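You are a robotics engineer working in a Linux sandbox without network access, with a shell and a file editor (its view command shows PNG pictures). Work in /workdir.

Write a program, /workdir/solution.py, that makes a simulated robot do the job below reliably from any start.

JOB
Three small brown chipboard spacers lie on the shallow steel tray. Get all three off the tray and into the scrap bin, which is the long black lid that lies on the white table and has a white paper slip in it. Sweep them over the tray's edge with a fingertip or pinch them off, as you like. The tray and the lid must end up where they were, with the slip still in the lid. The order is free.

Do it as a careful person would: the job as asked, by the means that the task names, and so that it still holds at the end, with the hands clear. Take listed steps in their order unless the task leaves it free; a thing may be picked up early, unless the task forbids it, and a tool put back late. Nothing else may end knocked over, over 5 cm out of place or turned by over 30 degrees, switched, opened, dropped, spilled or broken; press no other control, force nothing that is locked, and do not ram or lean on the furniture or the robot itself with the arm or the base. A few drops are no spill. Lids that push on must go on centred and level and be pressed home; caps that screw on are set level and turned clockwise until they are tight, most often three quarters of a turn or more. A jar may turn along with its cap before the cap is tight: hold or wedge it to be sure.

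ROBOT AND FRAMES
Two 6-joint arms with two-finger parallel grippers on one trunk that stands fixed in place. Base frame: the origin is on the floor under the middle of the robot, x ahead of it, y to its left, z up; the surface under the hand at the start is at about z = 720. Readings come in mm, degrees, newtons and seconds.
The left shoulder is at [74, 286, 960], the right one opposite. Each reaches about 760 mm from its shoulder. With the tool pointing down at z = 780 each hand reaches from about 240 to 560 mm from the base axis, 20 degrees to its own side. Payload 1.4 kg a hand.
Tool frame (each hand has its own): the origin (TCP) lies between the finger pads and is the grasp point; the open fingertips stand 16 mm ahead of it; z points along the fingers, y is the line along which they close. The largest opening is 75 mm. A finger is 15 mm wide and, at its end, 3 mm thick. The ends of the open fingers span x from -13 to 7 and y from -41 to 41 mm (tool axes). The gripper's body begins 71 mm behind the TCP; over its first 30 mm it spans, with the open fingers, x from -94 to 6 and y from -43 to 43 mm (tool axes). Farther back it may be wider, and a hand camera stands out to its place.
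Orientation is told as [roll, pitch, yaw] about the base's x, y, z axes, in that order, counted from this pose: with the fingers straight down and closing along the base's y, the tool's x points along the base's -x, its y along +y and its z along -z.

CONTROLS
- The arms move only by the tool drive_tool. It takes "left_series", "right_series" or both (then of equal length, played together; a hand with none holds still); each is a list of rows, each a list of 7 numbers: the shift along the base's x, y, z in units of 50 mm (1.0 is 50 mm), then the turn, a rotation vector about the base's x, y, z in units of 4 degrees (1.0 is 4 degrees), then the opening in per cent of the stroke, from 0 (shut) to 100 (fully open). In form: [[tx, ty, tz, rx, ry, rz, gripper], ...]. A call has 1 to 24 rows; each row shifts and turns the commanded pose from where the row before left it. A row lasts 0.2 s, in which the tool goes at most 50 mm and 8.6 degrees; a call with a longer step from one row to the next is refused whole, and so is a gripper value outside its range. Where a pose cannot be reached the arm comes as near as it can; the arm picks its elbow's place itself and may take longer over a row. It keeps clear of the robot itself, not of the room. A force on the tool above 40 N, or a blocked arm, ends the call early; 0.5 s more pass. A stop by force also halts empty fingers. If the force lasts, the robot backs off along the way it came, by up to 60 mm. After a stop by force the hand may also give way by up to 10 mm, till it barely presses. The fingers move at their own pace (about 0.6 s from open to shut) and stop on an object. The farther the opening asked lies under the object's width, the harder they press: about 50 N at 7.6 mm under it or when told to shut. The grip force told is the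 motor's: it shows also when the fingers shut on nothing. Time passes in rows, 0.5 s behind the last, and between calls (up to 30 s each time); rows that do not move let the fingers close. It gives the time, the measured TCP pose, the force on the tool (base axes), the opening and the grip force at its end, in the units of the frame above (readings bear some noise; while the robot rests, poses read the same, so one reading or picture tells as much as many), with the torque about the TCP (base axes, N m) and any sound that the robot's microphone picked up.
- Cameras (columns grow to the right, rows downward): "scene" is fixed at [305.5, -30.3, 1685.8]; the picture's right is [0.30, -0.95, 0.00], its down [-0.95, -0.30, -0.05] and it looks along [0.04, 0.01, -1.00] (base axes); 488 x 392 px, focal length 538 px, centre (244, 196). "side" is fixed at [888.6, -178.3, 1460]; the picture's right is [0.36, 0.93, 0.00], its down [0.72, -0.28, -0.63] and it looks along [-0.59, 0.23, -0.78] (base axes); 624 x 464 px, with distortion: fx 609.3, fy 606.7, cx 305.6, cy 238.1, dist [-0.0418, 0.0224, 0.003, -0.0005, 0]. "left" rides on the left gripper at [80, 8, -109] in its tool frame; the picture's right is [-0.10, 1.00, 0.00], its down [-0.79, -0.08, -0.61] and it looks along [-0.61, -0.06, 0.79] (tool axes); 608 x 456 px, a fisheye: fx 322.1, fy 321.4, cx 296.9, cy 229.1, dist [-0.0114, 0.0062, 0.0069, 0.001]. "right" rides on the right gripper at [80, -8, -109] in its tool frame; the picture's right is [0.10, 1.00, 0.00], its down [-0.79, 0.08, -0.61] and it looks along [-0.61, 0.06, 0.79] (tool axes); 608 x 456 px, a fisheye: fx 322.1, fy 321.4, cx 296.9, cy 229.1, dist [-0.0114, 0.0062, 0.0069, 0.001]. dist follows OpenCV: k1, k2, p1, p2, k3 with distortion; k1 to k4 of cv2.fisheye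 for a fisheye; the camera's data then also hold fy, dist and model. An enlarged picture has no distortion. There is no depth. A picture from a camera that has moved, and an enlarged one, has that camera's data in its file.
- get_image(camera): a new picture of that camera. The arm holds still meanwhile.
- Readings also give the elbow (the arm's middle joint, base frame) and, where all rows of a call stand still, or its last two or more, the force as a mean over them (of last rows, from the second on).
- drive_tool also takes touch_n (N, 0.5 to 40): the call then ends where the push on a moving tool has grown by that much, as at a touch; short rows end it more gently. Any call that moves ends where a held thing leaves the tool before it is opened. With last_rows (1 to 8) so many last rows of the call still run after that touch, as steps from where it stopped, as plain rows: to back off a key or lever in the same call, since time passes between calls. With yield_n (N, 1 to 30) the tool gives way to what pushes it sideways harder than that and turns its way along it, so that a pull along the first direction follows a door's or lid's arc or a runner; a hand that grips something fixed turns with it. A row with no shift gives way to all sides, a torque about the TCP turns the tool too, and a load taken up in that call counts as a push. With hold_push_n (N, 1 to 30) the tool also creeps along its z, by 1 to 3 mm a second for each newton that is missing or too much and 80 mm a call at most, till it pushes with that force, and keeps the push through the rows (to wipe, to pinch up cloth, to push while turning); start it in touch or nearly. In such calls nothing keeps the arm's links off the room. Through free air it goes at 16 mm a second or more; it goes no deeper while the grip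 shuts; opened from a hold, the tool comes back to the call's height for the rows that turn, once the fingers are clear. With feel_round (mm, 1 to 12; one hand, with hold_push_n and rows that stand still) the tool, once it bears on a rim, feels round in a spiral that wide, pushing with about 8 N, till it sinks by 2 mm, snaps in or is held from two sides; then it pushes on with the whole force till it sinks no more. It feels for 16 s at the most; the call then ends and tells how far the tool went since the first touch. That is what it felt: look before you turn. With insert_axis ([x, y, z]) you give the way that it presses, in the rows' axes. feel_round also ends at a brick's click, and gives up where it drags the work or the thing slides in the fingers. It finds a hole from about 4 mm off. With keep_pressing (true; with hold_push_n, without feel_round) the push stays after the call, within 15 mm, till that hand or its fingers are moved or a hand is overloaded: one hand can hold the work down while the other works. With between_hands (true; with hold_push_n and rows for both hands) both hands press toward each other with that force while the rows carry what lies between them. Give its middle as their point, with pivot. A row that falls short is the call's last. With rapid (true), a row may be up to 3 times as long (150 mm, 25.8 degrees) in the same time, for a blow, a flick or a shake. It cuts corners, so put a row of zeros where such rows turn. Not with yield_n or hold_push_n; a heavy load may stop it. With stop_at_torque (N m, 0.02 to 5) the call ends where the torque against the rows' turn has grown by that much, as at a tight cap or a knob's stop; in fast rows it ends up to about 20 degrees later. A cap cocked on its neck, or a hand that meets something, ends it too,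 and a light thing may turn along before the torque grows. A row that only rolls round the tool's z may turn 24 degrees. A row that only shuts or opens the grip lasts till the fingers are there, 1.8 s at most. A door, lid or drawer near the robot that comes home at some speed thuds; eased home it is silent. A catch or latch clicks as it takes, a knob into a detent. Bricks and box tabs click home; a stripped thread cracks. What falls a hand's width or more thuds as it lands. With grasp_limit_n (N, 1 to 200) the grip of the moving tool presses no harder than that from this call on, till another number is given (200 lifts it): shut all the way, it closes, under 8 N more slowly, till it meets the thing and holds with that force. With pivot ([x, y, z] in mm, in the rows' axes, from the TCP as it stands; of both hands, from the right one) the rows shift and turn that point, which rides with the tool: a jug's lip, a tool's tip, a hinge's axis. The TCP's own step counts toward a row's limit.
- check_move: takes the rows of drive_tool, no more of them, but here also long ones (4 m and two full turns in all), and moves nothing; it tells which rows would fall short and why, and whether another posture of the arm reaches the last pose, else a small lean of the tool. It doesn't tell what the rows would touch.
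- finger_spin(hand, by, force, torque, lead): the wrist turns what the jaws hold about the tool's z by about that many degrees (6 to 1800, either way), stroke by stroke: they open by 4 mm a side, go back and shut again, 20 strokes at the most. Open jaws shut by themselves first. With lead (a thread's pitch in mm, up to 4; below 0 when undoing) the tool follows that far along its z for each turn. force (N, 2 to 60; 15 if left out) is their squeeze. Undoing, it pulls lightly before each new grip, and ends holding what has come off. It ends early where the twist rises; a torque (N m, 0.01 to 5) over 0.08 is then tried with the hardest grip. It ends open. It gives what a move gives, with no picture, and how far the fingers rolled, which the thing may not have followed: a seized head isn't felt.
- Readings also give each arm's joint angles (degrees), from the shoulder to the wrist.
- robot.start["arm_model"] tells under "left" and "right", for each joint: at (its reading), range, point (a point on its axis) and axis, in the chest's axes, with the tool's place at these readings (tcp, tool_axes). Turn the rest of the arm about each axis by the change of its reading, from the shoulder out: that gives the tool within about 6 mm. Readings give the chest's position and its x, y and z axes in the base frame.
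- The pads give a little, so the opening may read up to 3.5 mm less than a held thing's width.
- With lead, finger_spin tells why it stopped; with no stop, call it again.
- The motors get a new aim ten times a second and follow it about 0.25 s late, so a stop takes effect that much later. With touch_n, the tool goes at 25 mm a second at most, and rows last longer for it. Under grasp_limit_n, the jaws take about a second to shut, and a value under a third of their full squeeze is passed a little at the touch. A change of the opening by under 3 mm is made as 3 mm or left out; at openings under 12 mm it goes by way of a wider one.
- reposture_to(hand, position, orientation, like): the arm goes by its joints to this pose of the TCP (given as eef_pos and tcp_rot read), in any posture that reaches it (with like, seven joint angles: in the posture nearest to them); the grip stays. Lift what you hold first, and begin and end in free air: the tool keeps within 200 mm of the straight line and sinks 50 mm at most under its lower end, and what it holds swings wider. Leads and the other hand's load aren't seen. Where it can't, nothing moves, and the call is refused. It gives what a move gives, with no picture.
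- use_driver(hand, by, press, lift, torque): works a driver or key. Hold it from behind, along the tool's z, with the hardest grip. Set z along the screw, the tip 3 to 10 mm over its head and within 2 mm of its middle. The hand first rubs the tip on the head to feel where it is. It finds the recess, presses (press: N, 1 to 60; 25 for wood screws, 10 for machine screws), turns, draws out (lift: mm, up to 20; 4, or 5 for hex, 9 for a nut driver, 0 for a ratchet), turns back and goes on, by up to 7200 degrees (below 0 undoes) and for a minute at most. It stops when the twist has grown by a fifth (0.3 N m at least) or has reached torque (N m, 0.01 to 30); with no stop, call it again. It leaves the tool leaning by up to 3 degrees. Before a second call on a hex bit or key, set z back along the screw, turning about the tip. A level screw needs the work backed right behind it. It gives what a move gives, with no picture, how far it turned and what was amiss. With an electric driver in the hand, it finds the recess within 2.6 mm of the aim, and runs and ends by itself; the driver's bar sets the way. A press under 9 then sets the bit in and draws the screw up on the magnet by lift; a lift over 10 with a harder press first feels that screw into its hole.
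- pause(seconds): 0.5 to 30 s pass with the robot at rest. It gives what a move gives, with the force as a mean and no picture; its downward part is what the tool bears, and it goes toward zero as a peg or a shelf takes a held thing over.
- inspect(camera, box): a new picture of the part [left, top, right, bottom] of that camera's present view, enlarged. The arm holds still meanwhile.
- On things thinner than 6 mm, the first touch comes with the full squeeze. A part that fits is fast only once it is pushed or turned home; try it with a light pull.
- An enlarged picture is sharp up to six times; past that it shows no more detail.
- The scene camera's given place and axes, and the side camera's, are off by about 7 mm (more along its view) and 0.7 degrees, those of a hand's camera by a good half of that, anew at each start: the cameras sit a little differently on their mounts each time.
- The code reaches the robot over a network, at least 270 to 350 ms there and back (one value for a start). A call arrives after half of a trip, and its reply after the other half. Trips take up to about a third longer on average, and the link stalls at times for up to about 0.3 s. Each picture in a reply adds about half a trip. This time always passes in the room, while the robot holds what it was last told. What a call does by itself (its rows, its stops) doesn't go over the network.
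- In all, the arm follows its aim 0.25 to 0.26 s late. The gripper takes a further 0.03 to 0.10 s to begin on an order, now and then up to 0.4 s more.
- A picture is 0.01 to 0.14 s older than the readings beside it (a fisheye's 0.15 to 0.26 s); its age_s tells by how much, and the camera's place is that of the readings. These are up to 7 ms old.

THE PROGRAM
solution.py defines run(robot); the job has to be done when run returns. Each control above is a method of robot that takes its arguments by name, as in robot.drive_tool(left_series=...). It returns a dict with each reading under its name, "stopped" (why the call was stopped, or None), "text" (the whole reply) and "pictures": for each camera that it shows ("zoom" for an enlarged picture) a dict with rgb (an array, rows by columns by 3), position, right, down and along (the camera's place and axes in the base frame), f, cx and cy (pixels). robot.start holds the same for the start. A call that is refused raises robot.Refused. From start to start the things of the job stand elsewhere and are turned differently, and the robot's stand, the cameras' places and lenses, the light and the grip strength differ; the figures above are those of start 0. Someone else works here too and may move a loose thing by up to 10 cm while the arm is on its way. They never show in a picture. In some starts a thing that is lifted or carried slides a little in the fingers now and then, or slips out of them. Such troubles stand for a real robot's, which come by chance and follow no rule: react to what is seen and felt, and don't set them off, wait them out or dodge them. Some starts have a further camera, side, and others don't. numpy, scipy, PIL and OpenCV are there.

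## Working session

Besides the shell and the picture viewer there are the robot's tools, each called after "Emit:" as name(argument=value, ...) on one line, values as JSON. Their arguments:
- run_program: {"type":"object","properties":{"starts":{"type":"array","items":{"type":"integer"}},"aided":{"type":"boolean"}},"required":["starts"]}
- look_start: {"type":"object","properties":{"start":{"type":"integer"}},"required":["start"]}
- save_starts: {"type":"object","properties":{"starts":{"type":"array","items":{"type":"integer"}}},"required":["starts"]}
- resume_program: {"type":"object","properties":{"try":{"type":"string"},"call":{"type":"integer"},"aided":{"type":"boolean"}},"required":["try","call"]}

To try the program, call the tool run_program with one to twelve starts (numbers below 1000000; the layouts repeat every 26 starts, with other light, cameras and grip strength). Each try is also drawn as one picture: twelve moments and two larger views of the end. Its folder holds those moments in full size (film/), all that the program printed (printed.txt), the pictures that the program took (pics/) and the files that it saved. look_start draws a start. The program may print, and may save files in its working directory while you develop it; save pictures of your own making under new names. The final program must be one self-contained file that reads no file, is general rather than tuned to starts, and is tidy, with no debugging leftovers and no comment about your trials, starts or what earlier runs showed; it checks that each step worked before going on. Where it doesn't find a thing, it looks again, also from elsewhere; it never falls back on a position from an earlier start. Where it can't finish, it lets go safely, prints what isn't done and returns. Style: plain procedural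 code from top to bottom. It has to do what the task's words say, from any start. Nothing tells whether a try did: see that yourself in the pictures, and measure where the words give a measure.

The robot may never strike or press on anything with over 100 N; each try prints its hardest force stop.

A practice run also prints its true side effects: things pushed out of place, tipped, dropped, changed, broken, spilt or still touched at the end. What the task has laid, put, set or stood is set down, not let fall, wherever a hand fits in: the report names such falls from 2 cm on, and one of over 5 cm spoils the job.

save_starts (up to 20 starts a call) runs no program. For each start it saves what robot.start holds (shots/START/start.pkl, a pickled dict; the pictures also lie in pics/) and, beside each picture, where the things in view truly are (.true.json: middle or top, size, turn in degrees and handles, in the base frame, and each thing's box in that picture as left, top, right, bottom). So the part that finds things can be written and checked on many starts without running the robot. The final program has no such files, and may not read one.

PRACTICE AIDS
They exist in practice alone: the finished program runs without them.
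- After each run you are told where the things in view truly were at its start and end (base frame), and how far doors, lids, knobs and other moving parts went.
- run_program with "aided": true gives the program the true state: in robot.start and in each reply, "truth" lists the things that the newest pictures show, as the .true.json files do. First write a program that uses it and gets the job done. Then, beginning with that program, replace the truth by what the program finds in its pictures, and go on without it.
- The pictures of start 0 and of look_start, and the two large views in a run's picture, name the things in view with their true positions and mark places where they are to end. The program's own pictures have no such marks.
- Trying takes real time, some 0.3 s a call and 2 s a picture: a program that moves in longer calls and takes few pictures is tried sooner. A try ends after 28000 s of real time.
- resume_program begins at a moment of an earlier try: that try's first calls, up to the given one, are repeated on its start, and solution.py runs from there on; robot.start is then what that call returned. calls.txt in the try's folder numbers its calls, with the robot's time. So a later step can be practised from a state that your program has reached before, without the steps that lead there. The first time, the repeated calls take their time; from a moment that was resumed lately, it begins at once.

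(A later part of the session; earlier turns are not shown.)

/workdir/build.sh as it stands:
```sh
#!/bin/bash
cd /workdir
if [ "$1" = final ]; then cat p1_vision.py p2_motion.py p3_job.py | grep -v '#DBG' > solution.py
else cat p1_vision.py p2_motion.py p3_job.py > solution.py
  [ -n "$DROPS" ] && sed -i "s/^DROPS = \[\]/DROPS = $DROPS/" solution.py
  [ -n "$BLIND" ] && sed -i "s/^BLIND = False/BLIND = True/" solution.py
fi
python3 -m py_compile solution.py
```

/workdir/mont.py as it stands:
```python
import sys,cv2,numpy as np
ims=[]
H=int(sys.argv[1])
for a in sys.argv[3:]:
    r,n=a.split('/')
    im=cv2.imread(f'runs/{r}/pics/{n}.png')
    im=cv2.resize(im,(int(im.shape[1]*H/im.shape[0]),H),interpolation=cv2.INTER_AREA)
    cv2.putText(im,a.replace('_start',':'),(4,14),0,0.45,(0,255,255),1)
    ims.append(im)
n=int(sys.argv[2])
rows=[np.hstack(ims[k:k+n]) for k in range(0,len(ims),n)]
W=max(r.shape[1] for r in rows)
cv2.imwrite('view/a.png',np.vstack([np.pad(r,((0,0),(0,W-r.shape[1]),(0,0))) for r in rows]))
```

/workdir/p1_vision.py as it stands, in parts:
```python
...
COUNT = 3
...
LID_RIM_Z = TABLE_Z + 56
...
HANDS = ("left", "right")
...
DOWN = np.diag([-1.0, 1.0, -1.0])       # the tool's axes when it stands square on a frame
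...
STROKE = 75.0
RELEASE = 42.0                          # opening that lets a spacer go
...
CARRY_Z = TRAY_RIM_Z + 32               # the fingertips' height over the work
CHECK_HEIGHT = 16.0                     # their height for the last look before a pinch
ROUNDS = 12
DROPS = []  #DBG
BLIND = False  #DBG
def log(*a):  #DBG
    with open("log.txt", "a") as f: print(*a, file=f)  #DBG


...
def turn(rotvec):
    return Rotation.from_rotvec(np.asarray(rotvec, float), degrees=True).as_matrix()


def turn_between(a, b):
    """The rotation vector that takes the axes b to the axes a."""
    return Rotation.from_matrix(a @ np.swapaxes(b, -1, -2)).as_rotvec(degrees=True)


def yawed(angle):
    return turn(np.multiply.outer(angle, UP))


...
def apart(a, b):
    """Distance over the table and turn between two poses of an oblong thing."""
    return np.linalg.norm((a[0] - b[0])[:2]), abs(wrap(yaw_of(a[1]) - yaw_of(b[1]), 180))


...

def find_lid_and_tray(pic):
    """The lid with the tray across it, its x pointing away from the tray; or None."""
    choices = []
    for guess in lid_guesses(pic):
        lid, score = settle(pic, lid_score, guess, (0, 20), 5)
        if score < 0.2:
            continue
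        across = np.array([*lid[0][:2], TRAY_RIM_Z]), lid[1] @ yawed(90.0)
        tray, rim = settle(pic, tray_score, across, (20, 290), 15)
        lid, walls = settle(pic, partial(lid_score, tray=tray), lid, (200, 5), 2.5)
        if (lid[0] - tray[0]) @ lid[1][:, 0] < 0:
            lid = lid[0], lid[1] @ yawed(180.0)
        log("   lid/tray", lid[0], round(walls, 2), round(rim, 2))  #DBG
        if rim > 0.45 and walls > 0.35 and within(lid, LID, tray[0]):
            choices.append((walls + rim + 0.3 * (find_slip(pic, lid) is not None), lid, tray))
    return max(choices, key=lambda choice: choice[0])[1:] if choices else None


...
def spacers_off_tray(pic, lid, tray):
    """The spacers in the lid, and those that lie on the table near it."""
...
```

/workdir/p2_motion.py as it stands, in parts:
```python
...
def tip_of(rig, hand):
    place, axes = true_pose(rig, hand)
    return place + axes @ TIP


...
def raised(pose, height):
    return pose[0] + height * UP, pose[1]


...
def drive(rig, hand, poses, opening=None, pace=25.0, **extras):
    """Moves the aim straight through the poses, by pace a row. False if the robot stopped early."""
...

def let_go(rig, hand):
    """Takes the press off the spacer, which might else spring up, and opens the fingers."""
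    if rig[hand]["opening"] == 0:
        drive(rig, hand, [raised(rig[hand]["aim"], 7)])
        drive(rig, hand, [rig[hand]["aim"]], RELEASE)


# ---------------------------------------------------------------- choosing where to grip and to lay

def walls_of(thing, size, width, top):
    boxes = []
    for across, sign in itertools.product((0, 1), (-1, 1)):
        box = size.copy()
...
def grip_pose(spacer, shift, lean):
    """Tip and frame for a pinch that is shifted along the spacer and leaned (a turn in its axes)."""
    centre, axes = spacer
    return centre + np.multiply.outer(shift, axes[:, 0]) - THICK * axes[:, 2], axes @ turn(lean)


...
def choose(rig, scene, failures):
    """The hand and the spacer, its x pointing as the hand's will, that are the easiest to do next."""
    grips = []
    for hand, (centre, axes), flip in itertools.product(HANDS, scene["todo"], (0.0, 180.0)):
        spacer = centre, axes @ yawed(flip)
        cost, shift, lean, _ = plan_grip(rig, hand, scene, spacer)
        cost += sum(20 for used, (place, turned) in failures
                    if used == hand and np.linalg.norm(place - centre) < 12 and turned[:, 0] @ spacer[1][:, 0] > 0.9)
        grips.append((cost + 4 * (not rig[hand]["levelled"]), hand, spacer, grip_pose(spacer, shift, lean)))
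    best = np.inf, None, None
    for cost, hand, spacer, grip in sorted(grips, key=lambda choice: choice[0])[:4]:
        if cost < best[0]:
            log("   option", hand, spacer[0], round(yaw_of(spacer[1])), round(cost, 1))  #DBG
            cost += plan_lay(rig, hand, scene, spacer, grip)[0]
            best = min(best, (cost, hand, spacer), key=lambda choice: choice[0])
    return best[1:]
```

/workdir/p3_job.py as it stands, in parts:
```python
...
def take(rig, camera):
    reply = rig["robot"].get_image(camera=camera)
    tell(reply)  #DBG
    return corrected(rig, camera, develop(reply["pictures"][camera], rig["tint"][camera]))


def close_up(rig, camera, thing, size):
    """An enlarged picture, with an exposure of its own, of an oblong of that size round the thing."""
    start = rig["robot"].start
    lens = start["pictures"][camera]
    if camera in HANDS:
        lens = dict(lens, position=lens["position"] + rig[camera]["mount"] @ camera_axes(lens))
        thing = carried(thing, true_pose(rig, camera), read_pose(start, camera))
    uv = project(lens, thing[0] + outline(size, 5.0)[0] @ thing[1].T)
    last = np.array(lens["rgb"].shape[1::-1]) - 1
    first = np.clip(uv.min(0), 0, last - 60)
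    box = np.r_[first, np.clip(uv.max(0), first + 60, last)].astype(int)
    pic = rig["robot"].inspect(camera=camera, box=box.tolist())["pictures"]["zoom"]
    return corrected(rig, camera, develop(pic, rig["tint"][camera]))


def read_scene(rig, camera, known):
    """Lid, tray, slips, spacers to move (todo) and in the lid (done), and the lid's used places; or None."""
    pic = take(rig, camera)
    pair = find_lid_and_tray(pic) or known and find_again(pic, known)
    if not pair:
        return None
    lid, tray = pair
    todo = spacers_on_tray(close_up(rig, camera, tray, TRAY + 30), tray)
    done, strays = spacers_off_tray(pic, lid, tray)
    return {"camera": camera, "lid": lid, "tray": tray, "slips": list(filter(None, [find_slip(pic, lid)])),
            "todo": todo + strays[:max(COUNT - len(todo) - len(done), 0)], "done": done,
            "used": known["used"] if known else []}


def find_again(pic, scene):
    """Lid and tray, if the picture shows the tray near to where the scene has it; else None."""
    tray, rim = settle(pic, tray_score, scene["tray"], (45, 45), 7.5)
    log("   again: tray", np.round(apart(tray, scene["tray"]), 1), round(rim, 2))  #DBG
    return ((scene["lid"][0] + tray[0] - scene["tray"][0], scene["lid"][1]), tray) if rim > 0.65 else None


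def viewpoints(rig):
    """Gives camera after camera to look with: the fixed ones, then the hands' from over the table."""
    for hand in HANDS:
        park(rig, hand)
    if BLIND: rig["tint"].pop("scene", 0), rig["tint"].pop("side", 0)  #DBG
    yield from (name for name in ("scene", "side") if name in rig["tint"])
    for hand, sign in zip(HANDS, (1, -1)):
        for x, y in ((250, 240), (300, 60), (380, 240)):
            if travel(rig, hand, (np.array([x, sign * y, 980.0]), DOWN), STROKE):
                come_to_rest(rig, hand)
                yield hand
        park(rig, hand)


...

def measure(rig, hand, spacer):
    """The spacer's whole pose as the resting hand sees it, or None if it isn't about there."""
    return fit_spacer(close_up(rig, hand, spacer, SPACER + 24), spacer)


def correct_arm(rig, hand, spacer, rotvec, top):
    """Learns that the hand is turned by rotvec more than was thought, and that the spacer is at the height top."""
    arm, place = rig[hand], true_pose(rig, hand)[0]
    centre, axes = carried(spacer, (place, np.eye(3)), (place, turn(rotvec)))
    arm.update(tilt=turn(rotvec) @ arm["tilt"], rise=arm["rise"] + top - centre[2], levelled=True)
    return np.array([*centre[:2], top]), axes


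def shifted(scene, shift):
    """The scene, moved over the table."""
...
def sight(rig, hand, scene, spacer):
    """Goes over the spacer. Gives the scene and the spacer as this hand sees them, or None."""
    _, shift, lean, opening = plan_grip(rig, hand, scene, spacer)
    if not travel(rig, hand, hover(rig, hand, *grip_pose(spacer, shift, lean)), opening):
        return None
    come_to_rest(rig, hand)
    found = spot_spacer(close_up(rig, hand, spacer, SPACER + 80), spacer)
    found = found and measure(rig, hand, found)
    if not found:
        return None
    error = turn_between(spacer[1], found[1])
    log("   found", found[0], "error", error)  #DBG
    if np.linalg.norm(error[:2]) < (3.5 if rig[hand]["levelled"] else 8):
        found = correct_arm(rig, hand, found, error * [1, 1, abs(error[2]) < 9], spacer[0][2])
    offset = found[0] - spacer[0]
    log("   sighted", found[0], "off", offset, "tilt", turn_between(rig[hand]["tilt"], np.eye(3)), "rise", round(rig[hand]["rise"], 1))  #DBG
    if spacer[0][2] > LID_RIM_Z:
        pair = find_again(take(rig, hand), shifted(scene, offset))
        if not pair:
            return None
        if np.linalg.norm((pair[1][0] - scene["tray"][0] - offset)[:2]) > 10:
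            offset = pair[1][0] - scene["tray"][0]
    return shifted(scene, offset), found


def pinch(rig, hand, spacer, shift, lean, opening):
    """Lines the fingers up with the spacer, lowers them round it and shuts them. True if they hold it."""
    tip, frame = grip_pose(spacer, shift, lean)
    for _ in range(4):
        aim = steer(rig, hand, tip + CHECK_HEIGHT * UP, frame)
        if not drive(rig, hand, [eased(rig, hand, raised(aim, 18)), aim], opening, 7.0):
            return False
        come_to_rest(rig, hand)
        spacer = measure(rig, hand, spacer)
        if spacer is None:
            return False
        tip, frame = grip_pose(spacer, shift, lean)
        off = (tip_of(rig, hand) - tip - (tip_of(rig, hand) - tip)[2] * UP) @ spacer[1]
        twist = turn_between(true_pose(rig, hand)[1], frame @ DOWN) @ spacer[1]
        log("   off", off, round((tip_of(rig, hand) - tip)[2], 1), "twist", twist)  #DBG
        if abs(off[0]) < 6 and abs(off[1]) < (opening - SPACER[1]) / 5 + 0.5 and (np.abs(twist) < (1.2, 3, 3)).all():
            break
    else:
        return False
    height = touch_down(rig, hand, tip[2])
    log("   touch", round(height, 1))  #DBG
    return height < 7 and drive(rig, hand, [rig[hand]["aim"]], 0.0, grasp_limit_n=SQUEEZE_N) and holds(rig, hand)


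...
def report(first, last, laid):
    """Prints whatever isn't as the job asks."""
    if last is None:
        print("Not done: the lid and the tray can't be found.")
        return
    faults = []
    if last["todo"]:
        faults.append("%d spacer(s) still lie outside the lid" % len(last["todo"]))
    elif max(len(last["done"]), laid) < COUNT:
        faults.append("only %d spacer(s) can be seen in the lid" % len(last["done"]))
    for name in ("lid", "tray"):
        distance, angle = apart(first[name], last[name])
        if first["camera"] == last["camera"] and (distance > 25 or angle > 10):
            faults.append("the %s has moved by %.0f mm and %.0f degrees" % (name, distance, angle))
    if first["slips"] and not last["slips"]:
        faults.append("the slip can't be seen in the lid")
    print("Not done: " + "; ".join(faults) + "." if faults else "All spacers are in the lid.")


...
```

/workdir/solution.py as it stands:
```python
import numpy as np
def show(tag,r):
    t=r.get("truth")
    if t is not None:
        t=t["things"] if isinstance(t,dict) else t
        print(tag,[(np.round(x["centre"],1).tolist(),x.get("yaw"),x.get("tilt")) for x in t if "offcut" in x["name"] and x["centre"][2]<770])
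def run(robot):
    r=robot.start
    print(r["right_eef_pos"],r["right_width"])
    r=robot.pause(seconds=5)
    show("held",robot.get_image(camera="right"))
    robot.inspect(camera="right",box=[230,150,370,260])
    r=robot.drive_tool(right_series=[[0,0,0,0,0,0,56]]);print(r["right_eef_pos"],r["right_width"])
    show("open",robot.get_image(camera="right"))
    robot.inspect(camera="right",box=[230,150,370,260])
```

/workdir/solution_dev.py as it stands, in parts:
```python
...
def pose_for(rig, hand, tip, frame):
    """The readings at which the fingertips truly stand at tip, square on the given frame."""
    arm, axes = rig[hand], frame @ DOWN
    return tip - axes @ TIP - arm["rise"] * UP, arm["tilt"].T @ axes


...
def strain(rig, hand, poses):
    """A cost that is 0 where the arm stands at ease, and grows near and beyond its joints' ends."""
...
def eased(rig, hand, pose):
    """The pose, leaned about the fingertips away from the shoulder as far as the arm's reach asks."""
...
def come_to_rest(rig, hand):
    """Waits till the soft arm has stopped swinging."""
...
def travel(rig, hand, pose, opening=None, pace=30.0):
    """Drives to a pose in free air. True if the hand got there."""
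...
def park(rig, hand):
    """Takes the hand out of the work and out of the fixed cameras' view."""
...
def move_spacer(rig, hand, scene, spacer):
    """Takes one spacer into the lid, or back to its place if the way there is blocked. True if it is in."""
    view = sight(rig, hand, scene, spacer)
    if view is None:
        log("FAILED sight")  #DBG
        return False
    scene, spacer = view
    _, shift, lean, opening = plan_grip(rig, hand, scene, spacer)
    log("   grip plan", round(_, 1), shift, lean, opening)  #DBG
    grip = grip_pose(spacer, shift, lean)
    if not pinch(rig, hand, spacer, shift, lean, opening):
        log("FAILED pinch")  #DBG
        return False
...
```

Emit:
resume_program(try="016_start16", call=42, aided=true)

```text
start 16: the program ran to its end; ended at 85 s after 6 calls; force stops 0; side effects: black lid is still touched; offcut is still touched; picture: runs/017_start16/film.png
truly, at the start (base frame, mm): chipboard offcut middle [384.0, -156.0, 782.0], turned 131.0 degrees; long black lid middle [478.0, 3.0, 748.0], turned 131.0 degrees; chipboard offcut middle [345.0, -111.0, 782.0], turned 131.0 degrees; chipboard offcut middle [306.0, -65.0, 782.0], turned 131.0 degrees; steel glue dish middle [345.0, -111.0, 783.0], turned 41.0 degrees; empty tape core middle [450.0, -416.0, 729.0], turned 90.0 degrees; white paper slip middle [492.0, 82.0, 725.0], its own corners [[543.0, 93.0, 724.0], [510.0, 130.0, 724.0], [442.0, 72.0, 724.0], [475.0, 34.0, 724.0]], 100% lying open
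truly, at the end (base frame, mm): chipboard offcut middle [420.0, -40.0, 739.0], turned -52.0 degrees; long black lid middle [478.0, 3.0, 748.0], turned 131.0 degrees; chipboard offcut middle [335.0, -89.0, 787.0], turned 130.0 degrees; chipboard offcut middle [305.0, -66.0, 782.0], turned 130.0 degrees; steel glue dish middle [344.0, -112.0, 783.0], turned 40.0 degrees; white paper slip middle [492.0, 82.0, 725.0], its own corners [[543.0, 93.0, 724.0], [510.0, 130.0, 724.0], [442.0, 72.0, 724.0], [475.0, 34.0, 724.0]], 100% lying open; strapped black board pack middle [557.0, -31.0, 448.0], turned 90.0 degrees; empty tape core middle [450.0, -416.0, 729.0], turned 90.0 degrees
[432.1, -40.2, 741.5] 29.1
held [([430.0, -54.0, 726.0], 128.0, 0)]
[432.1, -40.3, 741.2] 42.2
open [([420.0, -40.0, 739.0], -52.0, 100)]
```

```bash
cd /workdir && ls runs/017_start16/pics/ | grep png; python3 mont.py 440 2 $(ls runs/017_start16/pics/*zoom.png | sed 's/runs\///; s/pics\///; s/.png//')
```

```text
057_right.png
058_zoom.png
060_right.png
061_zoom.png
```

View /workdir/view/a.png

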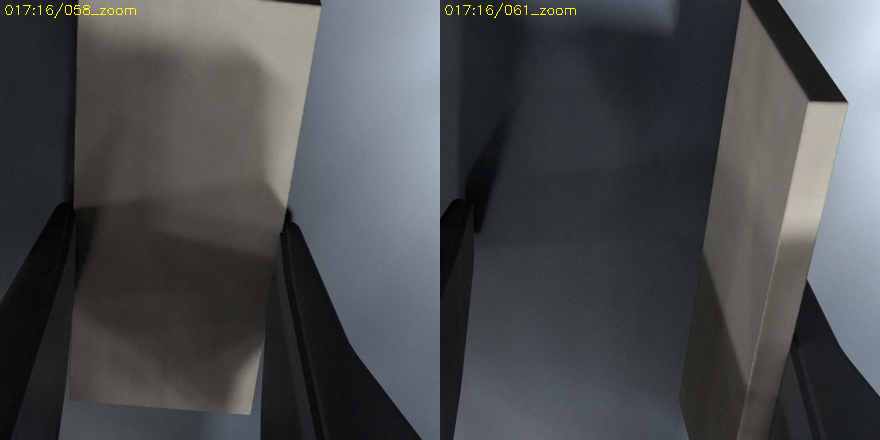

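```bash
cd /workdir && sed -i 's/r=robot.pause(seconds=5)/r=robot.drive_tool(right_series=[[0,0,4\/50,0,0,0,0]]);print(r["right_eef_pos"],r["right_width"])/; /inspect/d' solution.py && cat solution.py | tail -6
```

```text
    r=robot.start
    print(r["right_eef_pos"],r["right_width"])
    r=robot.drive_tool(right_series=[[0,0,4/50,0,0,0,0]]);print(r["right_eef_pos"],r["right_width"])
    show("held",robot.get_image(camera="right"))
    r=robot.drive_tool(right_series=[[0,0,0,0,0,0,56]]);print(r["right_eef_pos"],r["right_width"])
    show("open",robot.get_image(camera="right"))
```

Emit:
resume_program(try="016_start16", call=42, aided=true)

```text
start 16: the program ran to its end; ended at 79 s after 4 calls; force stops 0; side effects: none; picture: runs/018_start16/film.png
truly, at the start (base frame, mm): chipboard offcut middle [384.0, -156.0, 782.0], turned 131.0 degrees; long black lid middle [478.0, 3.0, 748.0], turned 131.0 degrees; chipboard offcut middle [345.0, -111.0, 782.0], turned 131.0 degrees; chipboard offcut middle [306.0, -65.0, 782.0], turned 131.0 degrees; steel glue dish middle [345.0, -111.0, 783.0], turned 41.0 degrees; empty tape core middle [450.0, -416.0, 729.0], turned 90.0 degrees; white paper slip middle [492.0, 82.0, 725.0], its own corners [[543.0, 93.0, 724.0], [510.0, 130.0, 724.0], [442.0, 72.0, 724.0], [475.0, 34.0, 724.0]], 100% lying open
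truly, at the end (base frame, mm): chipboard offcut middle [432.0, -57.0, 726.0], turned 127.0 degrees; long black lid middle [478.0, 3.0, 748.0], turned 131.0 degrees; chipboard offcut middle [335.0, -89.0, 787.0], turned 130.0 degrees; chipboard offcut middle [305.0, -66.0, 782.0], turned 130.0 degrees; steel glue dish middle [344.0, -112.0, 783.0], turned 40.0 degrees; white paper slip middle [492.0, 82.0, 725.0], its own corners [[543.0, 93.0, 724.0], [510.0, 130.0, 724.0], [442.0, 72.0, 724.0], [475.0, 34.0, 724.0]], 100% lying open; strapped black board pack middle [557.0, -31.0, 448.0], turned 90.0 degrees; empty tape core middle [450.0, -416.0, 729.0], turned 90.0 degrees
[432.1, -40.2, 741.5] 29.1
[431.8, -40.3, 741.7] 29.1
held [([430.0, -54.0, 726.0], 128.0, 0)]
[431.5, -40.9, 741.9] 42.2
open [([432.0, -57.0, 726.0], 127.0, 0)]
```

```bash
cd /workdir && for s in 14 25 22 24 23; do echo == $s; grep -E 'sighted|again|FAILED' runs/016_start$s/log.txt | grep -B2 FAILED | sed 's/.*tilt//' | tr '\n' ' ' | sed 's/FAILED sight/\n/g' | cut -c1-150; done; echo; cat runs/01[146]_*/log.txt | grep -A3 sighted | grep -E 'sighted|again' | awk '/sighted/{r=$NF} /again/{printf "%s:%s ", r, $NF}'
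```

```text
== 14
 [-0.4  1.  -2.2] rise 1.0    again: tray [2.7 0. ] 0.9 
  [-0.3  1.2 -0.9] rise -3.6    again: tray [10.3  1.9] 0.63 
  [-0.3  1.2 -0.9] rise -3.8    again: tray [10.3  1.9] 0.65 
  [-0.2  1.2 -0.9] rise -3.5    again: tray [9.1 1.9] 0.62 
  [-4.1  1.8  2.6] rise -15.3    again: tray [16.3  1.2] 0.54 
  [-3.6  2.   2.6] rise -15.7    again: tray [14.3  1.3] 0.56 
  [-4.4  1.9  2.5] rise -15.5    again: tray [16.3  1.2] 0.6 
  [-4.4  1.9  2.5] rise -16.0    again: tray [16.3  1.2] 0.6 
  [-3.6  1.9  2.6] rise -15.4    again: tray [15.1  0.6] 0.56 
 
== 25
 [ 0.3 -1.1 -2.6] rise -9.7    again: tray [4.5 1.2] 0.54 
  [-1.4  2.1 -3.6] rise -15.5    again: tray [2.8 0. ] 0.55 
  [ 0.3 -1.1 -2.7] rise -9.8    again: tray [2.8 2.5] 0.54 
  [-1.6  3.  -3.5] rise -14.2    again: tray [21.5  1.9] 0.5 
  [-2.2  4.6 -2.9] rise -17.9    again: tray [32.   3.1] 0.58 
 
== 22
 [-0.5 -2.1  1.2] rise -4.3    again: tray [2.5 0. ] 0.88 
 
 
== 24
 [ 1.7 -1.1 -1.9] rise 0.1    again: tray [4.6 0.6] 0.9 FAILED pinch --  [ 1.9 -0.8 -2. ] rise -9.6    again: tray [17.   1.2] 0.65 
 
== 23
 [ 4.1 -0.5 -2.7] rise -3.3    again: tray [2.8 0. ] 0.99 
 

-0.4:0.89 -1.4:0.88 0.4:0.86 0.3:0.86 0.5:0.88 0.5:0.82 0.1:0.79 0.2:0.85 0.2:0.84 0.3:0.84 0.3:0.84 0.3:0.84 -1.6:0.92 -0.8:0.86 -1.0:0.9 0.3:0.86 0.4:0.87 -4.1:0.9 -0.1:0.96 0.1:0.96 -0.3:0.99 -2.9:0.89 -4.8:0.89 -4.4:0.9 2.9:0.93 -0.1:0.9 2.9:0.95 2.8:0.84 0.6:0.91 0.6:0.9 0.6:0.94 0.6:0.91 -0.4:0.93 -0.4:0.91 -0.0:0.95 -0.0:0.92 -0.5:0.98 0.5:0.86 0.5:0.94 0.5:0.63 0.0:0.53 0.0:0.71 0.9:0.9 0.9:0.91 -1.2:0.91 -1.2:0.84 0.4:0.88 0.4:0.91 0.1:0.93 0.1:0.9 0.2:0.91 0.2:0.89 -0.1:0.88 -0.1:0.86 1.5:0.93 1.5:0.93 1.0:0.92 1.0:0.91 1.8:0.94 1.8:0.95 -4.2:0.86 -4.2:0.85 -5.4:0.81 -5.4:0.8 -5.5:0.72 -5.5:0.83 4.1:0.95 4.1:0.8 3.1:0.96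 3.1:0.91 1.2:0.88 1.2:0.55 1.2:0.82 -0.2:0.92 -0.2:0.9 -0.8:0.91 -0.8:0.91 -0.2:0.9 -0.2:0.88 0.5:0.91 -0.3:0.93 1.0:0.9 -3.6:0.63 -3.8:0.65 -3.5:0.62 -15.3:0.54 -15.7:0.56 -15.5:0.6 -16.0:0.6 -15.4:0.56 0.9:0.91 0.1:0.85 -1.1:0.9 -1.1:0.9 -1.5:0.92 -1.3:0.87 -10.6:0.5 -10.7:0.56 -10.8:0.52 -10.7:0.55 -10.3:0.6 -10.8:0.52 0.7:0.93 0.1:0.92 0.1:0.93 1.4:0.9 -4.3:0.88 1.4:0.9 -2.7:0.98 -4.1:0.98 -3.3:0.99 -6.5:0.7 0.0:0.91 -0.7:0.92 -0.3:0.9 0.1:0.9 -0.0:0.9 0.4:0.87 -9.6:0.65 -9.6:0.67 0.8:0.9 0.4:0.97 0.6:0.9 -4.8:0.87 -6.1:0.97 -9.7:0.54 -15.5:0.55 -9.8:0.54 -14.2:0.5 -17.9:0.58 -17.4:0.72 
```

```bash
cd /workdir && python3 - <<'E'
p=open('p2_motion.py').read()
old=p[p.index('def let_go('):p.index('# ---------------------------------------------------------------- choosing')]
new='''def let_go(rig, hand):
    """Takes all press off the spacer, which might else spring up, and opens the fingers."""
    arm, low = rig[hand], tip_of(rig, hand)[2]
    if arm["opening"] == 0:
        for step in (7, 3, 3, 3, 3):
            if tip_of(rig, hand)[2] < low + 2:
                drive(rig, hand, [raised(arm["aim"], step)])
        log("   let go at", round(tip_of(rig, hand)[2] - low, 1))  #DBG
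        drive(rig, hand, [arm["aim"]], RELEASE)


'''
p=p.replace(old,new)
old=p[p.index('        cost += sum(20 for used'):p.index('    best = np.inf, None, None')]
new='''        missed = sum(used == hand and apart(tried, spacer)[0] < 12 and tried[1][:, 0] @ spacer[1][:, 0] > 0.9
                     for used, tried in failures)
        cost += 25 * max(missed - 1, 0) + 8 * (not rig[hand]["levelled"])
        grips.append((cost, hand, spacer, grip_pose(spacer, shift, lean)))
'''
p=p.replace(old,new)
open('p2_motion.py','w').write(p)

p=open('p3_job.py').read()
old=p[p.index('    error = turn_between(spacer[1], found[1])'):p.index('def pinch(')]
new='''    arm, error = rig[hand], turn_between(spacer[1], found[1])
    log("   found", found[0], "error", error)  #DBG
    before, views = dict(arm), [found]
    if np.linalg.norm(error[:2]) < (3.5 if arm["levelled"] else 8):
        views.insert(0, correct_arm(rig, hand, found, error * [1, 1, abs(error[2]) < 9], spacer[0][2]))
    for seen in views:
        offset = seen[0] - spacer[0]
        log("   sighted", seen[0], "off", offset, "tilt", turn_between(rig[hand]["tilt"], np.eye(3)), "rise", round(rig[hand]["rise"], 1))  #DBG
        if spacer[0][2] < LID_RIM_Z:
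            return shifted(scene, offset), seen
        pair = find_again(take(rig, hand), shifted(scene, offset))
        if pair:
            by_tray = pair[1][0] - scene["tray"][0]
            return shifted(scene, offset if np.linalg.norm((by_tray - offset)[:2]) < 10 else by_tray), seen
        arm.update(before)
    return None


'''
p=p.replace(old,new)
p=p.replace('''    """Goes over the spacer. Gives the scene and the spacer as this hand sees them, or None."""''','''    """Goes over the spacer. Gives the scene and the spacer as this hand sees them, or None.

    A spacer that lies flat shows the arm's error; the tray has to bear that out.
    """''')
open('p3_job.py','w').write(p)
p=open('p1_vision.py').read()
p=p.replace("ROUNDS = 12","ROUNDS = 15")
open('p1_vision.py','w').write(p)
E
BLIND=1 ./build.sh && grep -n '^BLIND\|^DROPS' solution.py
```

```text
41:DROPS = []  #DBG
42:BLIND = True  #DBG
```

Emit:
run_program(starts=[27,30,37,42], aided=true)

```text
start 27: the program ran to its end; ended at 183 s after 106 calls; force stops 0; side effects: none; picture: runs/019_start27/film.png
truly, at the start (base frame, mm): chipboard offcut middle [356.0, 263.0, 782.0], turned 3.0 degrees; long black lid middle [425.0, 92.0, 748.0], turned 3.0 degrees; chipboard offcut middle [416.0, 266.0, 782.0], turned 3.0 degrees; chipboard offcut middle [475.0, 270.0, 782.0], turned 3.0 degrees; steel glue dish middle [416.0, 267.0, 783.0], turned -87.0 degrees; white paper slip middle [479.0, 32.0, 725.0], its own corners [[457.0, -14.0, 724.0], [506.0, -11.0, 724.0], [502.0, 79.0, 724.0], [452.0, 76.0, 724.0]], 100% lying open; empty tape core middle [355.0, -320.0, 729.0], turned 90.0 degrees
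truly, at the end (base frame, mm): chipboard offcut middle [405.0, 87.0, 726.0], turned 2.0 degrees; long black lid middle [425.0, 92.0, 748.0], turned 3.0 degrees; chipboard offcut middle [427.0, 170.0, 726.0], turned 6.0 degrees; chipboard offcut middle [441.0, 14.0, 726.0], turned 4.0 degrees; empty tape core middle [355.0, -320.0, 729.0], turned 90.0 degrees; steel glue dish middle [419.0, 268.0, 783.0], turned -87.0 degrees
Not done: the lid has moved by 26 mm and 1 degrees; the slip can't be seen in the lid.

start 30: the program ran to its end; ended at 399 s after 186 calls; force stops 0; side effects: none; picture: runs/019_start30/film.png
truly, at the start (base frame, mm): chipboard offcut middle [407.0, 59.0, 782.0], turned -20.0 degrees; long black lid middle [403.0, -126.0, 748.0], turned -20.0 degrees; chipboard offcut middle [463.0, 38.0, 782.0], turned -20.0 degrees; chipboard offcut middle [520.0, 17.0, 782.0], turned -20.0 degrees; steel glue dish middle [463.0, 38.0, 783.0], turned -110.0 degrees; white paper slip middle [429.0, -202.0, 725.0], its own corners [[390.0, -236.0, 724.0], [437.0, -253.0, 724.0], [468.0, -169.0, 724.0], [421.0, -151.0, 724.0]], 100% lying open; empty tape core middle [450.0, -413.0, 729.0], turned 90.0 degrees
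truly, at the end (base frame, mm): chipboard offcut middle [407.0, 59.0, 782.0], turned -20.0 degrees; long black lid middle [403.0, -126.0, 748.0], turned -20.0 degrees; chipboard offcut middle [405.0, -47.0, 726.0], turned -21.0 degrees; chipboard offcut middle [519.0, 18.0, 782.0], turned -20.0 degrees; empty tape core middle [450.0, -413.0, 729.0], turned 90.0 degrees; white paper slip middle [429.0, -202.0, 725.0], its own corners [[390.0, -236.0, 724.0], [437.0, -253.0, 724.0], [468.0, -169.0, 724.0], [421.0, -151.0, 724.0]], 100% lying open
Not done: 2 spacer(s) still lie outside the lid; the lid has moved by 110 mm and 3 degrees; the tray has moved by 91 mm and 2 degrees; the slip can't be seen in the lid.

start 37: the program ran to its end; ended at 40 s after 23 calls; force stops 0; side effects: none; picture: runs/019_start37/film.png
truly, at the start (base frame, mm): chipboard offcut middle [429.0, -87.0, 782.0], turned 107.0 degrees; long black lid middle [578.0, 22.0, 748.0], turned 107.0 degrees; chipboard offcut middle [411.0, -29.0, 782.0], turned 107.0 degrees; chipboard offcut middle [393.0, 28.0, 782.0], turned 107.0 degrees; steel glue dish middle [411.0, -29.0, 783.0], turned 17.0 degrees; empty tape core middle [450.0, -277.0, 729.0], turned 90.0 degrees
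truly, at the end (base frame, mm): chipboard offcut middle [429.0, -87.0, 782.0], turned 107.0 degrees; long black lid middle [578.0, 22.0, 748.0], turned 107.0 degrees; chipboard offcut middle [411.0, -29.0, 782.0], turned 107.0 degrees; chipboard offcut middle [393.0, 28.0, 782.0], turned 107.0 degrees; empty tape core middle [450.0, -277.0, 729.0], turned 90.0 degrees
Not done: the lid and the tray can't be found.

start 42: the program ran to its end; ended at 196 s after 114 calls; force stops 0; side effects: none; picture: runs/019_start42/film.png
truly, at the start (base frame, mm): chipboard offcut middle [384.0, -156.0, 782.0], turned 131.0 degrees; long black lid middle [478.0, 3.0, 748.0], turned 131.0 degrees; chipboard offcut middle [345.0, -111.0, 782.0], turned 131.0 degrees; chipboard offcut middle [306.0, -65.0, 782.0], turned 131.0 degrees; steel glue dish middle [345.0, -111.0, 783.0], turned 41.0 degrees; white paper slip middle [492.0, 82.0, 725.0], its own corners [[543.0, 93.0, 724.0], [510.0, 130.0, 724.0], [442.0, 72.0, 724.0], [475.0, 34.0, 724.0]], 100% lying open; empty tape core middle [450.0, -416.0, 729.0], turned 90.0 degrees
truly, at the end (base frame, mm): chipboard offcut middle [431.0, -69.0, 726.0], turned 132.0 degrees; long black lid middle [477.0, 6.0, 748.0], turned 131.0 degrees; chipboard offcut middle [490.0, 6.0, 726.0], turned 153.0 degrees; chipboard offcut middle [505.0, 100.0, 727.0], turned 134.0 degrees; empty tape core middle [450.0, -416.0, 729.0], turned 90.0 degrees; steel glue dish middle [347.0, -112.0, 783.0], turned 41.0 degrees
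Not done: the slip can't be seen in the lid.
```

```bash
cd /workdir && grep -E 'lid/tray|survey|on tray|again|FAILED' runs/019_start37/log.txt | cut -c1-150; grep -E 'lid/tray|survey|on tray|again|FAILED|sighted' runs/019_start30/log.txt | cut -c1-150 | sed -n 1,32p; python3 mont.py 300 3 $(ls runs/019_start37/pics/0[0-9][1-9]_[lr]*.png runs/019_start37/pics/0[1-9]0_[lr]*.png 2>/dev/null | sed 's/runs\///; s/pics\///; s/.png//')
```

```text
   lid/tray [383.2 410.2 776. ] 0.31 0.4
   lid/tray [286.7 463.5 776. ] 0.28 0.46
   lid/tray [580.5  10.  776. ] 0.3 0.74
   lid/tray [677.2 433.8 776. ] 0.33 0.39
   lid/tray [638.2  22.7 776. ] 0.32 0.53
   lid/tray [ 386.1 -109.8  776. ] 0.39 0.52
   lid/tray [377.9 426.5 776. ] 0.33 0.34
   on tray 0 [] []
   lid/tray [ 390.9 -128.1  776. ] 0.52 0.93
   lid/tray [ 390.7 -128.3  776. ] 0.52 0.93
   on tray 3 [True, True, True] [779, 780, 781]
survey left lid [ 390.7 -128.3  776. ] tray [446.9  33.7 790. ] slip 1 todo [506.5  12.  784. ] [453.1  33.7 784. ] [399.1  55.6 784. ] done
   sighted [462.9  36.  784. ] off [9.8 2.3 0. ] tilt [ 0.3 -1.2  0.4] rise 0.6
   again: tray [5.6 0. ] 0.89
   lid/tray [631.7 426.7 776. ] 0.36 0.38
   lid/tray [ 357.5 -230.8  776. ] 0.43 0.62
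   on tray 1 [False] []
survey left lid [ 357.5 -230.8  776. ] tray [391.6 -39.1 790. ] slip 0 todo [440.6   6.4 724. ] done
FAILED sight
   lid/tray [405.4 429.7 776. ] 0.36 0.37
   lid/tray [ 357.1 -232.   776. ] 0.44 0.62
   on tray 1 [True] [727]
survey left lid [ 357.1 -232.   776. ] tray [391.6 -39.3 790. ] slip 0 todo [363.1  -4.8 784. ] [440.1   7.3 724. ] done
FAILED sight
   lid/tray [372.9 425.3 776. ] 0.35 0.34
   lid/tray [ 361.2 -217.7  776. ] 0.44 0.6
   on tray 1 [True] [727]
survey left lid [ 361.2 -217.7  776. ] tray [390.6 -39.4 790. ] slip 0 todo [362.3  -5.2 784. ] [440.2   5.5 724. ] done
FAILED sight
   lid/tray [372.8 429.1 776. ] 0.34 0.34
   lid/tray [ 354.  -237.9  776. ] 0.44 0.6
   on tray 1 [True] [727]
survey left lid [ 354.  -237.9  776. ] tray [390.6 -39.2 790. ] slip 0 todo [362.1  -4.8 784. ] [443.1   5.3 724. ] done
FAILED sight
   lid/tray [391.6 429.4 776. ] 0.35 0.35
   lid/tray [ 356.1 -235.7  776. ] 0.44 0.61
   on tray 1 [True] [727]
```

View /workdir/view/a.png

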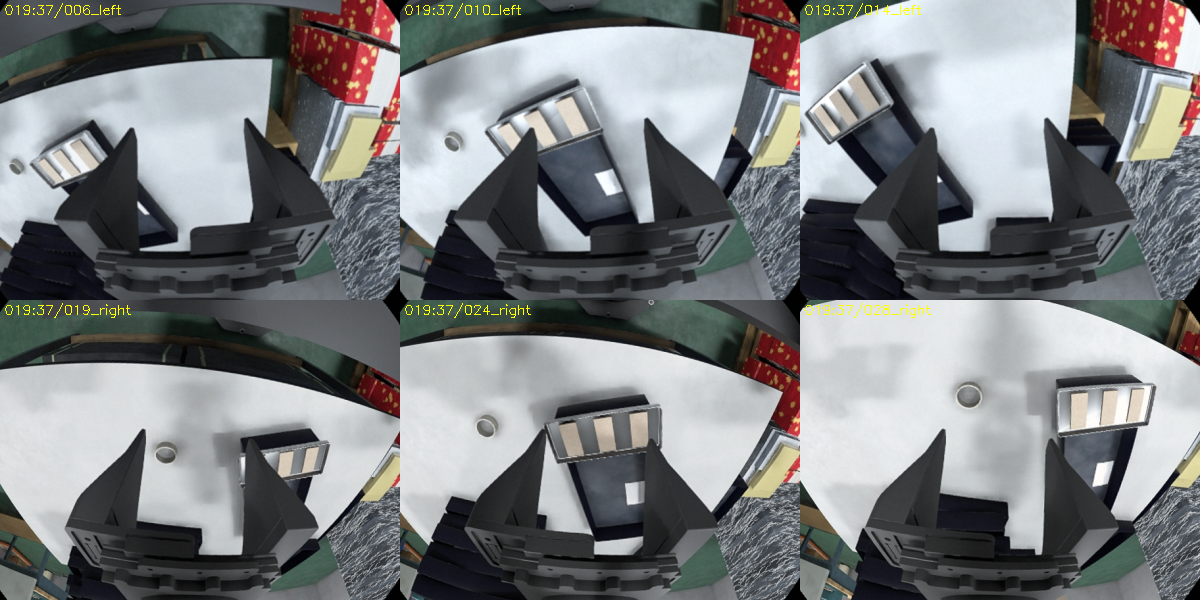

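```bash
cd /workdir && python3 - <<'E'
p=open('p1_vision.py').read()
p=p.replace("def find_lid_and_tray(pic):","def find_lid_and_tray(pic, least_rim):")
p=p.replace("if rim > 0.45 and walls > 0.35 and","if rim > least_rim and walls > 0.35 and")
p=p.replace("BLIND = False  #DBG\n","BLIND = False  #DBG\nGLARE = False  #DBG\n")
open('p1_vision.py','w').write(p)

p=open('p3_job.py').read()
old=p[p.index('    pair = find_lid_and_tray(pic) or known'):p.index('    if not pair:\n        return None\n    lid, tray = pair')]
new='''    if camera in HANDS:
        pair = known and find_again(pic, known) or find_lid_and_tray(pic, 0.7)
    else:
        pair = find_lid_and_tray(pic, 0.45) or known and find_again(pic, known)
'''
p=p.replace(old,new)
p=p.replace('''    done, strays = spacers_off_tray(pic, lid, tray)
''','''    if GLARE and camera not in HANDS: todo = []  #DBG
    done, strays = spacers_off_tray(pic, lid, tray)
''')
old=p[p.index('def viewpoints('):p.index('def measure(')]
new='''def lookouts(rig, hand, known):
    """Poses for a hand's camera: over the tray if its place is known, else over the table."""
    if known:
        tip = np.array([*known["tray"][0][:2], CARRY_Z + 45])
        poses = [eased(rig, hand, pose_for(rig, hand, tip, known["tray"][1] @ yawed(side))) for side in (90.0, -90.0)]
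    else:
        poses = [(np.array([330.0, y if hand == "left" else -y, 1000.0]), turn((0, -pitch, 0)) @ DOWN)
                 for y, pitch in itertools.product((240, 40), (8, 26))]
    return [pose for pose in poses if strain(rig, hand, (pose[0][None], pose[1][None]))[0] < 60]


def survey(rig, known, laid):
    """The best reading of the scene, from as many places as it takes to account for all spacers."""
    def count(scene):
        return len(scene["todo"]) + max(len(scene["done"]), laid)

    best = None
    for hand in HANDS:
        park(rig, hand)
    if BLIND: rig["tint"].pop("scene", 0), rig["tint"].pop("side", 0)  #DBG
    for camera in (name for name in ("scene", "side", *HANDS) if name in rig["tint"]):
        for pose in lookouts(rig, camera, best or known) if camera in HANDS else [None]:
            if best and (best["todo"] or count(best) >= COUNT):
                break
            if pose and travel(rig, camera, pose, STROKE):
                come_to_rest(rig, camera)
            scene = read_scene(rig, camera, best or known)
            if scene and (best is None or scene["todo"] or count(scene) > count(best)):
                best = scene
        if camera in HANDS:
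            park(rig, camera)
    return best


'''
p=p.replace(old,new)
old=p[p.index('    for name in ("lid", "tray"):\n        distance'):p.index('    print("Not done: " + ')]
new='''    if first["camera"] == last["camera"] and first["camera"] not in HANDS:
        for name in ("lid", "tray"):
            distance, angle = apart(first[name], last[name])
            if distance > 25 or angle > 10:
                faults.append("the %s has moved by %.0f mm and %.0f degrees" % (name, distance, angle))
        if first["slips"] and not last["slips"]:
            faults.append("the slip can't be seen in the lid")
'''
p=p.replace(old,new)
open('p3_job.py','w').write(p)
E
sed -i 's|^fi$|  [ -n "$GLARE" ] \&\& sed -i "s/^GLARE = False/GLARE = True/" solution.py\nfi|' build.sh; GLARE=1 ./build.sh && grep -n '^BLIND\|^DROPS\|^GLARE' solution.py; cat runs/01[146]_*/log.txt | grep -B4 'survey scene' | grep lid/tray | awk '{print $NF}' | sort -n | awk '{a[NR]=$1} END{for(i=1;i<=NR;i+=int(NR/25))printf "%s ",a[i]}'
```

```text
41:DROPS = []  #DBG
42:BLIND = False  #DBG
43:GLARE = True  #DBG
0.24 0.33 0.37 0.38 0.4 0.42 0.43 0.44 0.45 0.46 0.47 0.52 0.67 0.69 0.71 0.75 0.77 0.79 0.8 0.82 0.86 0.89 0.92 0.94 0.97 0.98 
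```

Emit:
run_program(starts=[28,30,37,46], aided=true)

```text
start 28: the program ran to its end; ended at 192 s after 116 calls; force stops 0; side effects: none; picture: runs/020_start28/film.png
truly, at the start (base frame, mm): chipboard offcut middle [563.0, -202.0, 782.0], turned -158.0 degrees; long black lid middle [441.0, -63.0, 748.0], turned -158.0 degrees; chipboard offcut middle [507.0, -225.0, 782.0], turned -158.0 degrees; chipboard offcut middle [452.0, -247.0, 782.0], turned -158.0 degrees; steel glue dish middle [507.0, -225.0, 783.0], turned 112.0 degrees; white paper slip middle [370.0, -24.0, 725.0], its own corners [[376.0, 27.0, 724.0], [330.0, 8.0, 724.0], [364.0, -75.0, 724.0], [411.0, -56.0, 724.0]], 100% lying open; empty tape core middle [500.0, -385.0, 729.0], turned 90.0 degrees
truly, at the end (base frame, mm): chipboard offcut middle [426.0, -65.0, 726.0], turned -161.0 degrees; long black lid middle [441.0, -63.0, 748.0], turned -158.0 degrees; chipboard offcut middle [457.0, -140.0, 726.0], turned -161.0 degrees; chipboard offcut middle [402.0, 17.0, 726.0], turned -161.0 degrees; empty tape core middle [500.0, -385.0, 729.0], turned 90.0 degrees; steel glue dish middle [507.0, -226.0, 783.0], turned 112.0 degrees
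All spacers are in the lid.

start 30: the program ran to its end; ended at 196 s after 118 calls; force stops 0; side effects: none; picture: runs/020_start30/film.png
truly, at the start (base frame, mm): chipboard offcut middle [407.0, 59.0, 782.0], turned -20.0 degrees; long black lid middle [403.0, -126.0, 748.0], turned -20.0 degrees; chipboard offcut middle [463.0, 38.0, 782.0], turned -20.0 degrees; chipboard offcut middle [520.0, 17.0, 782.0], turned -20.0 degrees; steel glue dish middle [463.0, 38.0, 783.0], turned -110.0 degrees; white paper slip middle [429.0, -202.0, 725.0], its own corners [[390.0, -236.0, 724.0], [437.0, -253.0, 724.0], [468.0, -169.0, 724.0], [421.0, -151.0, 724.0]], 100% lying open; empty tape core middle [450.0, -413.0, 729.0], turned 90.0 degrees
truly, at the end (base frame, mm): chipboard offcut middle [377.0, -127.0, 726.0], turned -38.0 degrees; long black lid middle [403.0, -126.0, 748.0], turned -20.0 degrees; chipboard offcut middle [405.0, -46.0, 726.0], turned -17.0 degrees; chipboard offcut middle [447.0, -66.0, 726.0], turned -18.0 degrees; empty tape core middle [450.0, -413.0, 729.0], turned 90.0 degrees; white paper slip middle [429.0, -202.0, 725.0], its own corners [[390.0, -236.0, 724.0], [437.0, -253.0, 724.0], [468.0, -169.0, 724.0], [421.0, -152.0, 724.0]], 100% lying open
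All spacers are in the lid.

start 37: the program ran to its end; ended at 206 s after 111 calls; force stops 0; side effects: none; picture: runs/020_start37/film.png
truly, at the start (base frame, mm): chipboard offcut middle [429.0, -87.0, 782.0], turned 107.0 degrees; long black lid middle [578.0, 22.0, 748.0], turned 107.0 degrees; chipboard offcut middle [411.0, -29.0, 782.0], turned 107.0 degrees; chipboard offcut middle [393.0, 28.0, 782.0], turned 107.0 degrees; steel glue dish middle [411.0, -29.0, 783.0], turned 17.0 degrees; empty tape core middle [450.0, -277.0, 729.0], turned 90.0 degrees
truly, at the end (base frame, mm): chipboard offcut middle [578.0, 46.0, 726.0], turned 109.0 degrees; long black lid middle [578.0, 22.0, 748.0], turned 107.0 degrees; chipboard offcut middle [504.0, 22.0, 726.0], turned 109.0 degrees; chipboard offcut middle [507.0, -26.0, 726.0], turned 109.0 degrees; empty tape core middle [450.0, -277.0, 729.0], turned 90.0 degrees
All spacers are in the lid.

start 46: the program ran to its end; ended at 255 s after 101 calls; force stops 0; side effects: none; picture: runs/020_start46/film.png
truly, at the start (base frame, mm): chipboard offcut middle [439.0, 339.0, 782.0], turned 1.0 degrees; long black lid middle [503.0, 166.0, 748.0], turned 1.0 degrees; chipboard offcut middle [499.0, 341.0, 782.0], turned 1.0 degrees; chipboard offcut middle [559.0, 342.0, 782.0], turned 1.0 degrees; empty tape core middle [450.0, -98.0, 729.0], turned 90.0 degrees; steel glue dish middle [499.0, 341.0, 783.0], turned -89.0 degrees; white paper slip middle [555.0, 105.0, 725.0], its own corners [[531.0, 59.0, 724.0], [581.0, 60.0, 724.0], [579.0, 150.0, 724.0], [529.0, 149.0, 724.0]], 100% lying open
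truly, at the end (base frame, mm): chipboard offcut middle [439.0, 339.0, 782.0], turned 1.0 degrees; long black lid middle [503.0, 166.0, 748.0], turned 1.0 degrees; chipboard offcut middle [499.0, 341.0, 782.0], turned 1.0 degrees; chipboard offcut middle [559.0, 342.0, 782.0], turned 1.0 degrees; steel glue dish middle [499.0, 341.0, 783.0], turned -89.0 degrees
Not done: 3 spacer(s) still lie outside the lid; the tray has moved by 165 mm and 4 degrees.
```

```bash
cd /workdir && grep -vE 'option|TRUTH' runs/020_start46/log.txt | cut -c1-200 | sed -n 1,40p; ls runs/020_start46/pics/*.png | sed 's/.*\///; s/.png//' | head -20 | tr '\n' ' '
```

```text
mount left [-1.8 -2.5 -4. ]
mount right [-4.5  5.  -3.5]
      2.1 left aim [ 190.  460. 1000.] read [185.6, 458.5, 999.6] [-0.2, 0.8, 0.3] tip [185.4 458.4 983.6] F [-1.0, -2.1, -1.2] w 75.0 q4 107.6 81.0  
      5.5 right aim [ 190. -460. 1000.] read [188.5, -463.5, 997.9] [-0.2, 0.4, -0.2] tip [ 188.4 -463.6  981.9] F [-1.7, 4.0, -3.0] w 75.0 q4 107.4 80.0  
   lid/tray [683.4 483.  776. ] 0.47 0.56
   lid/tray [694.5 482.6 776. ] 0.59 0.55
   lid/tray [682.7 483.5 776. ] 0.47 0.56
   on tray 0 [] []
survey scene lid [694.5 482.6 776. ] tray [524.3 479.7 790. ] slip 0 todo [430.  358.3 724. ] [494.3 358.3 724. ] [558.5 362.3 724. ] done
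      16.4 left aim [430.  358.3 838. ] read [425.6, 360.6, 838.6] [0.1, -0.1, -87.6] tip [425.6 360.6 822.6] F [-1.9, 0.4, 1.7] w 54.1 q4 103.1 49.1  
FAILED sight
      21.9 left aim [ 190.  460. 1000.] read [189.2, 461.0, 994.5] [-0.3, 0.9, -0.3] tip [188.9 460.9 978.5] F [0.6, -1.3, -2.6] w 75.0 q4 108.0 79.8  
   lid/tray [683.4 483.3 776. ] 0.56 0.5
   lid/tray [697.7 482.9 776. ] 0.59 0.56
   lid/tray [535.2 490.5 776. ] 0.4 0.56
   on tray 0 [] []
survey scene lid [697.7 482.9 776. ] tray [523.8 479.9 790. ] slip 0 todo [431.2 358.5 724. ] [495.5 358.5 724. ] [557.7 360.5 724. ] done
      32.9 left aim [432.2 348.6 838. ] read [428.9, 347.5, 840.6] [-0.1, -0.1, -83.3] tip [428.9 347.5 824.6] F [-5.7, 0.5, 0.4] w 54.1 q4 100.8 50.4  
FAILED sight
      38.3 left aim [ 190.  460. 1000.] read [188.2, 460.3, 996.8] [-0.2, 0.8, -0.3] tip [188.  460.2 980.8] F [-1.6, -2.5, -4.3] w 75.0 q4 107.7 80.3  
   lid/tray [683.4 483.3 776. ] 0.56 0.51
   lid/tray [684.  483.3 776. ] 0.49 0.57
   lid/tray [684.  483.5 776. ] 0.47 0.56
   on tray 1 [] []
survey scene lid [683.4 483.3 776. ] tray [615.4 461.5 790. ] slip 0 todo [430.9 357.  724. ] [495.1 359.  724. ] [559.4 361.  724. ] done
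      49.1 left aim [433.2 334.3 837.8] read [429.9, 335.6, 841.0] [0.1, -9.6, 95.7] tip [429.6 338.3 825.2] F [-7.0, -0.2, 1.0] w 54.1 q4 101.0 50.8  
FAILED sight
      54.9 left aim [ 190.  460. 1000.] read [191.6, 457.9, 997.3] [-0.1, 0.4, -0.1] tip [191.5 457.9 981.3] F [1.0, -0.5, -2.1] w 75.0 q4 107.7 80.1  
   lid/tray [682.1 483.3 776. ] 0.47 0.57
   lid/tray [684.  483.3 776. ] 0.5 0.57
   lid/tray [536.5 490.4 776. ] 0.4 0.56
   on tray 0 [] []
survey scene lid [684.  483.3 776. ] tray [688.4 460.7 790. ] slip 0 todo [429.4 357.  724. ] [493.7 359.  724. ] [558. 361. 724.] done
      63.7 left aim [493.7 359.  838. ] read [492.8, 359.2, 839.8] [0.2, -0.2, -87.5] tip [492.9 359.1 823.8] F [-7.6, 0.9, -0.7] w 54.1 q4 80.4 58.1  
FAILED sight
      70.5 left aim [ 190.  460. 1000.] read [188.7, 461.0, 996.9] [-0.3, 0.6, -0.1] tip [188.5 460.9 980.9] F [2.3, 0.6, -0.4] w 75.0 q4 107.6 80.3  
   lid/tray [682.1 483.3 776. ] 0.47 0.57
   lid/tray [684.  483.3 776. ] 0.47 0.57
   lid/tray [536.5 490.4 776. ] 0.4 0.56
   on tray 0 [] []
000_left 000_right 000_scene 000_side 004_scene 005_zoom 009_zoom 012_scene 013_zoom 017_zoom 020_scene 021_zoom 025_zoom 028_scene 029_zoom 034_zoom 037_scene 038_zoom 043_zoom 046_scene 
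```

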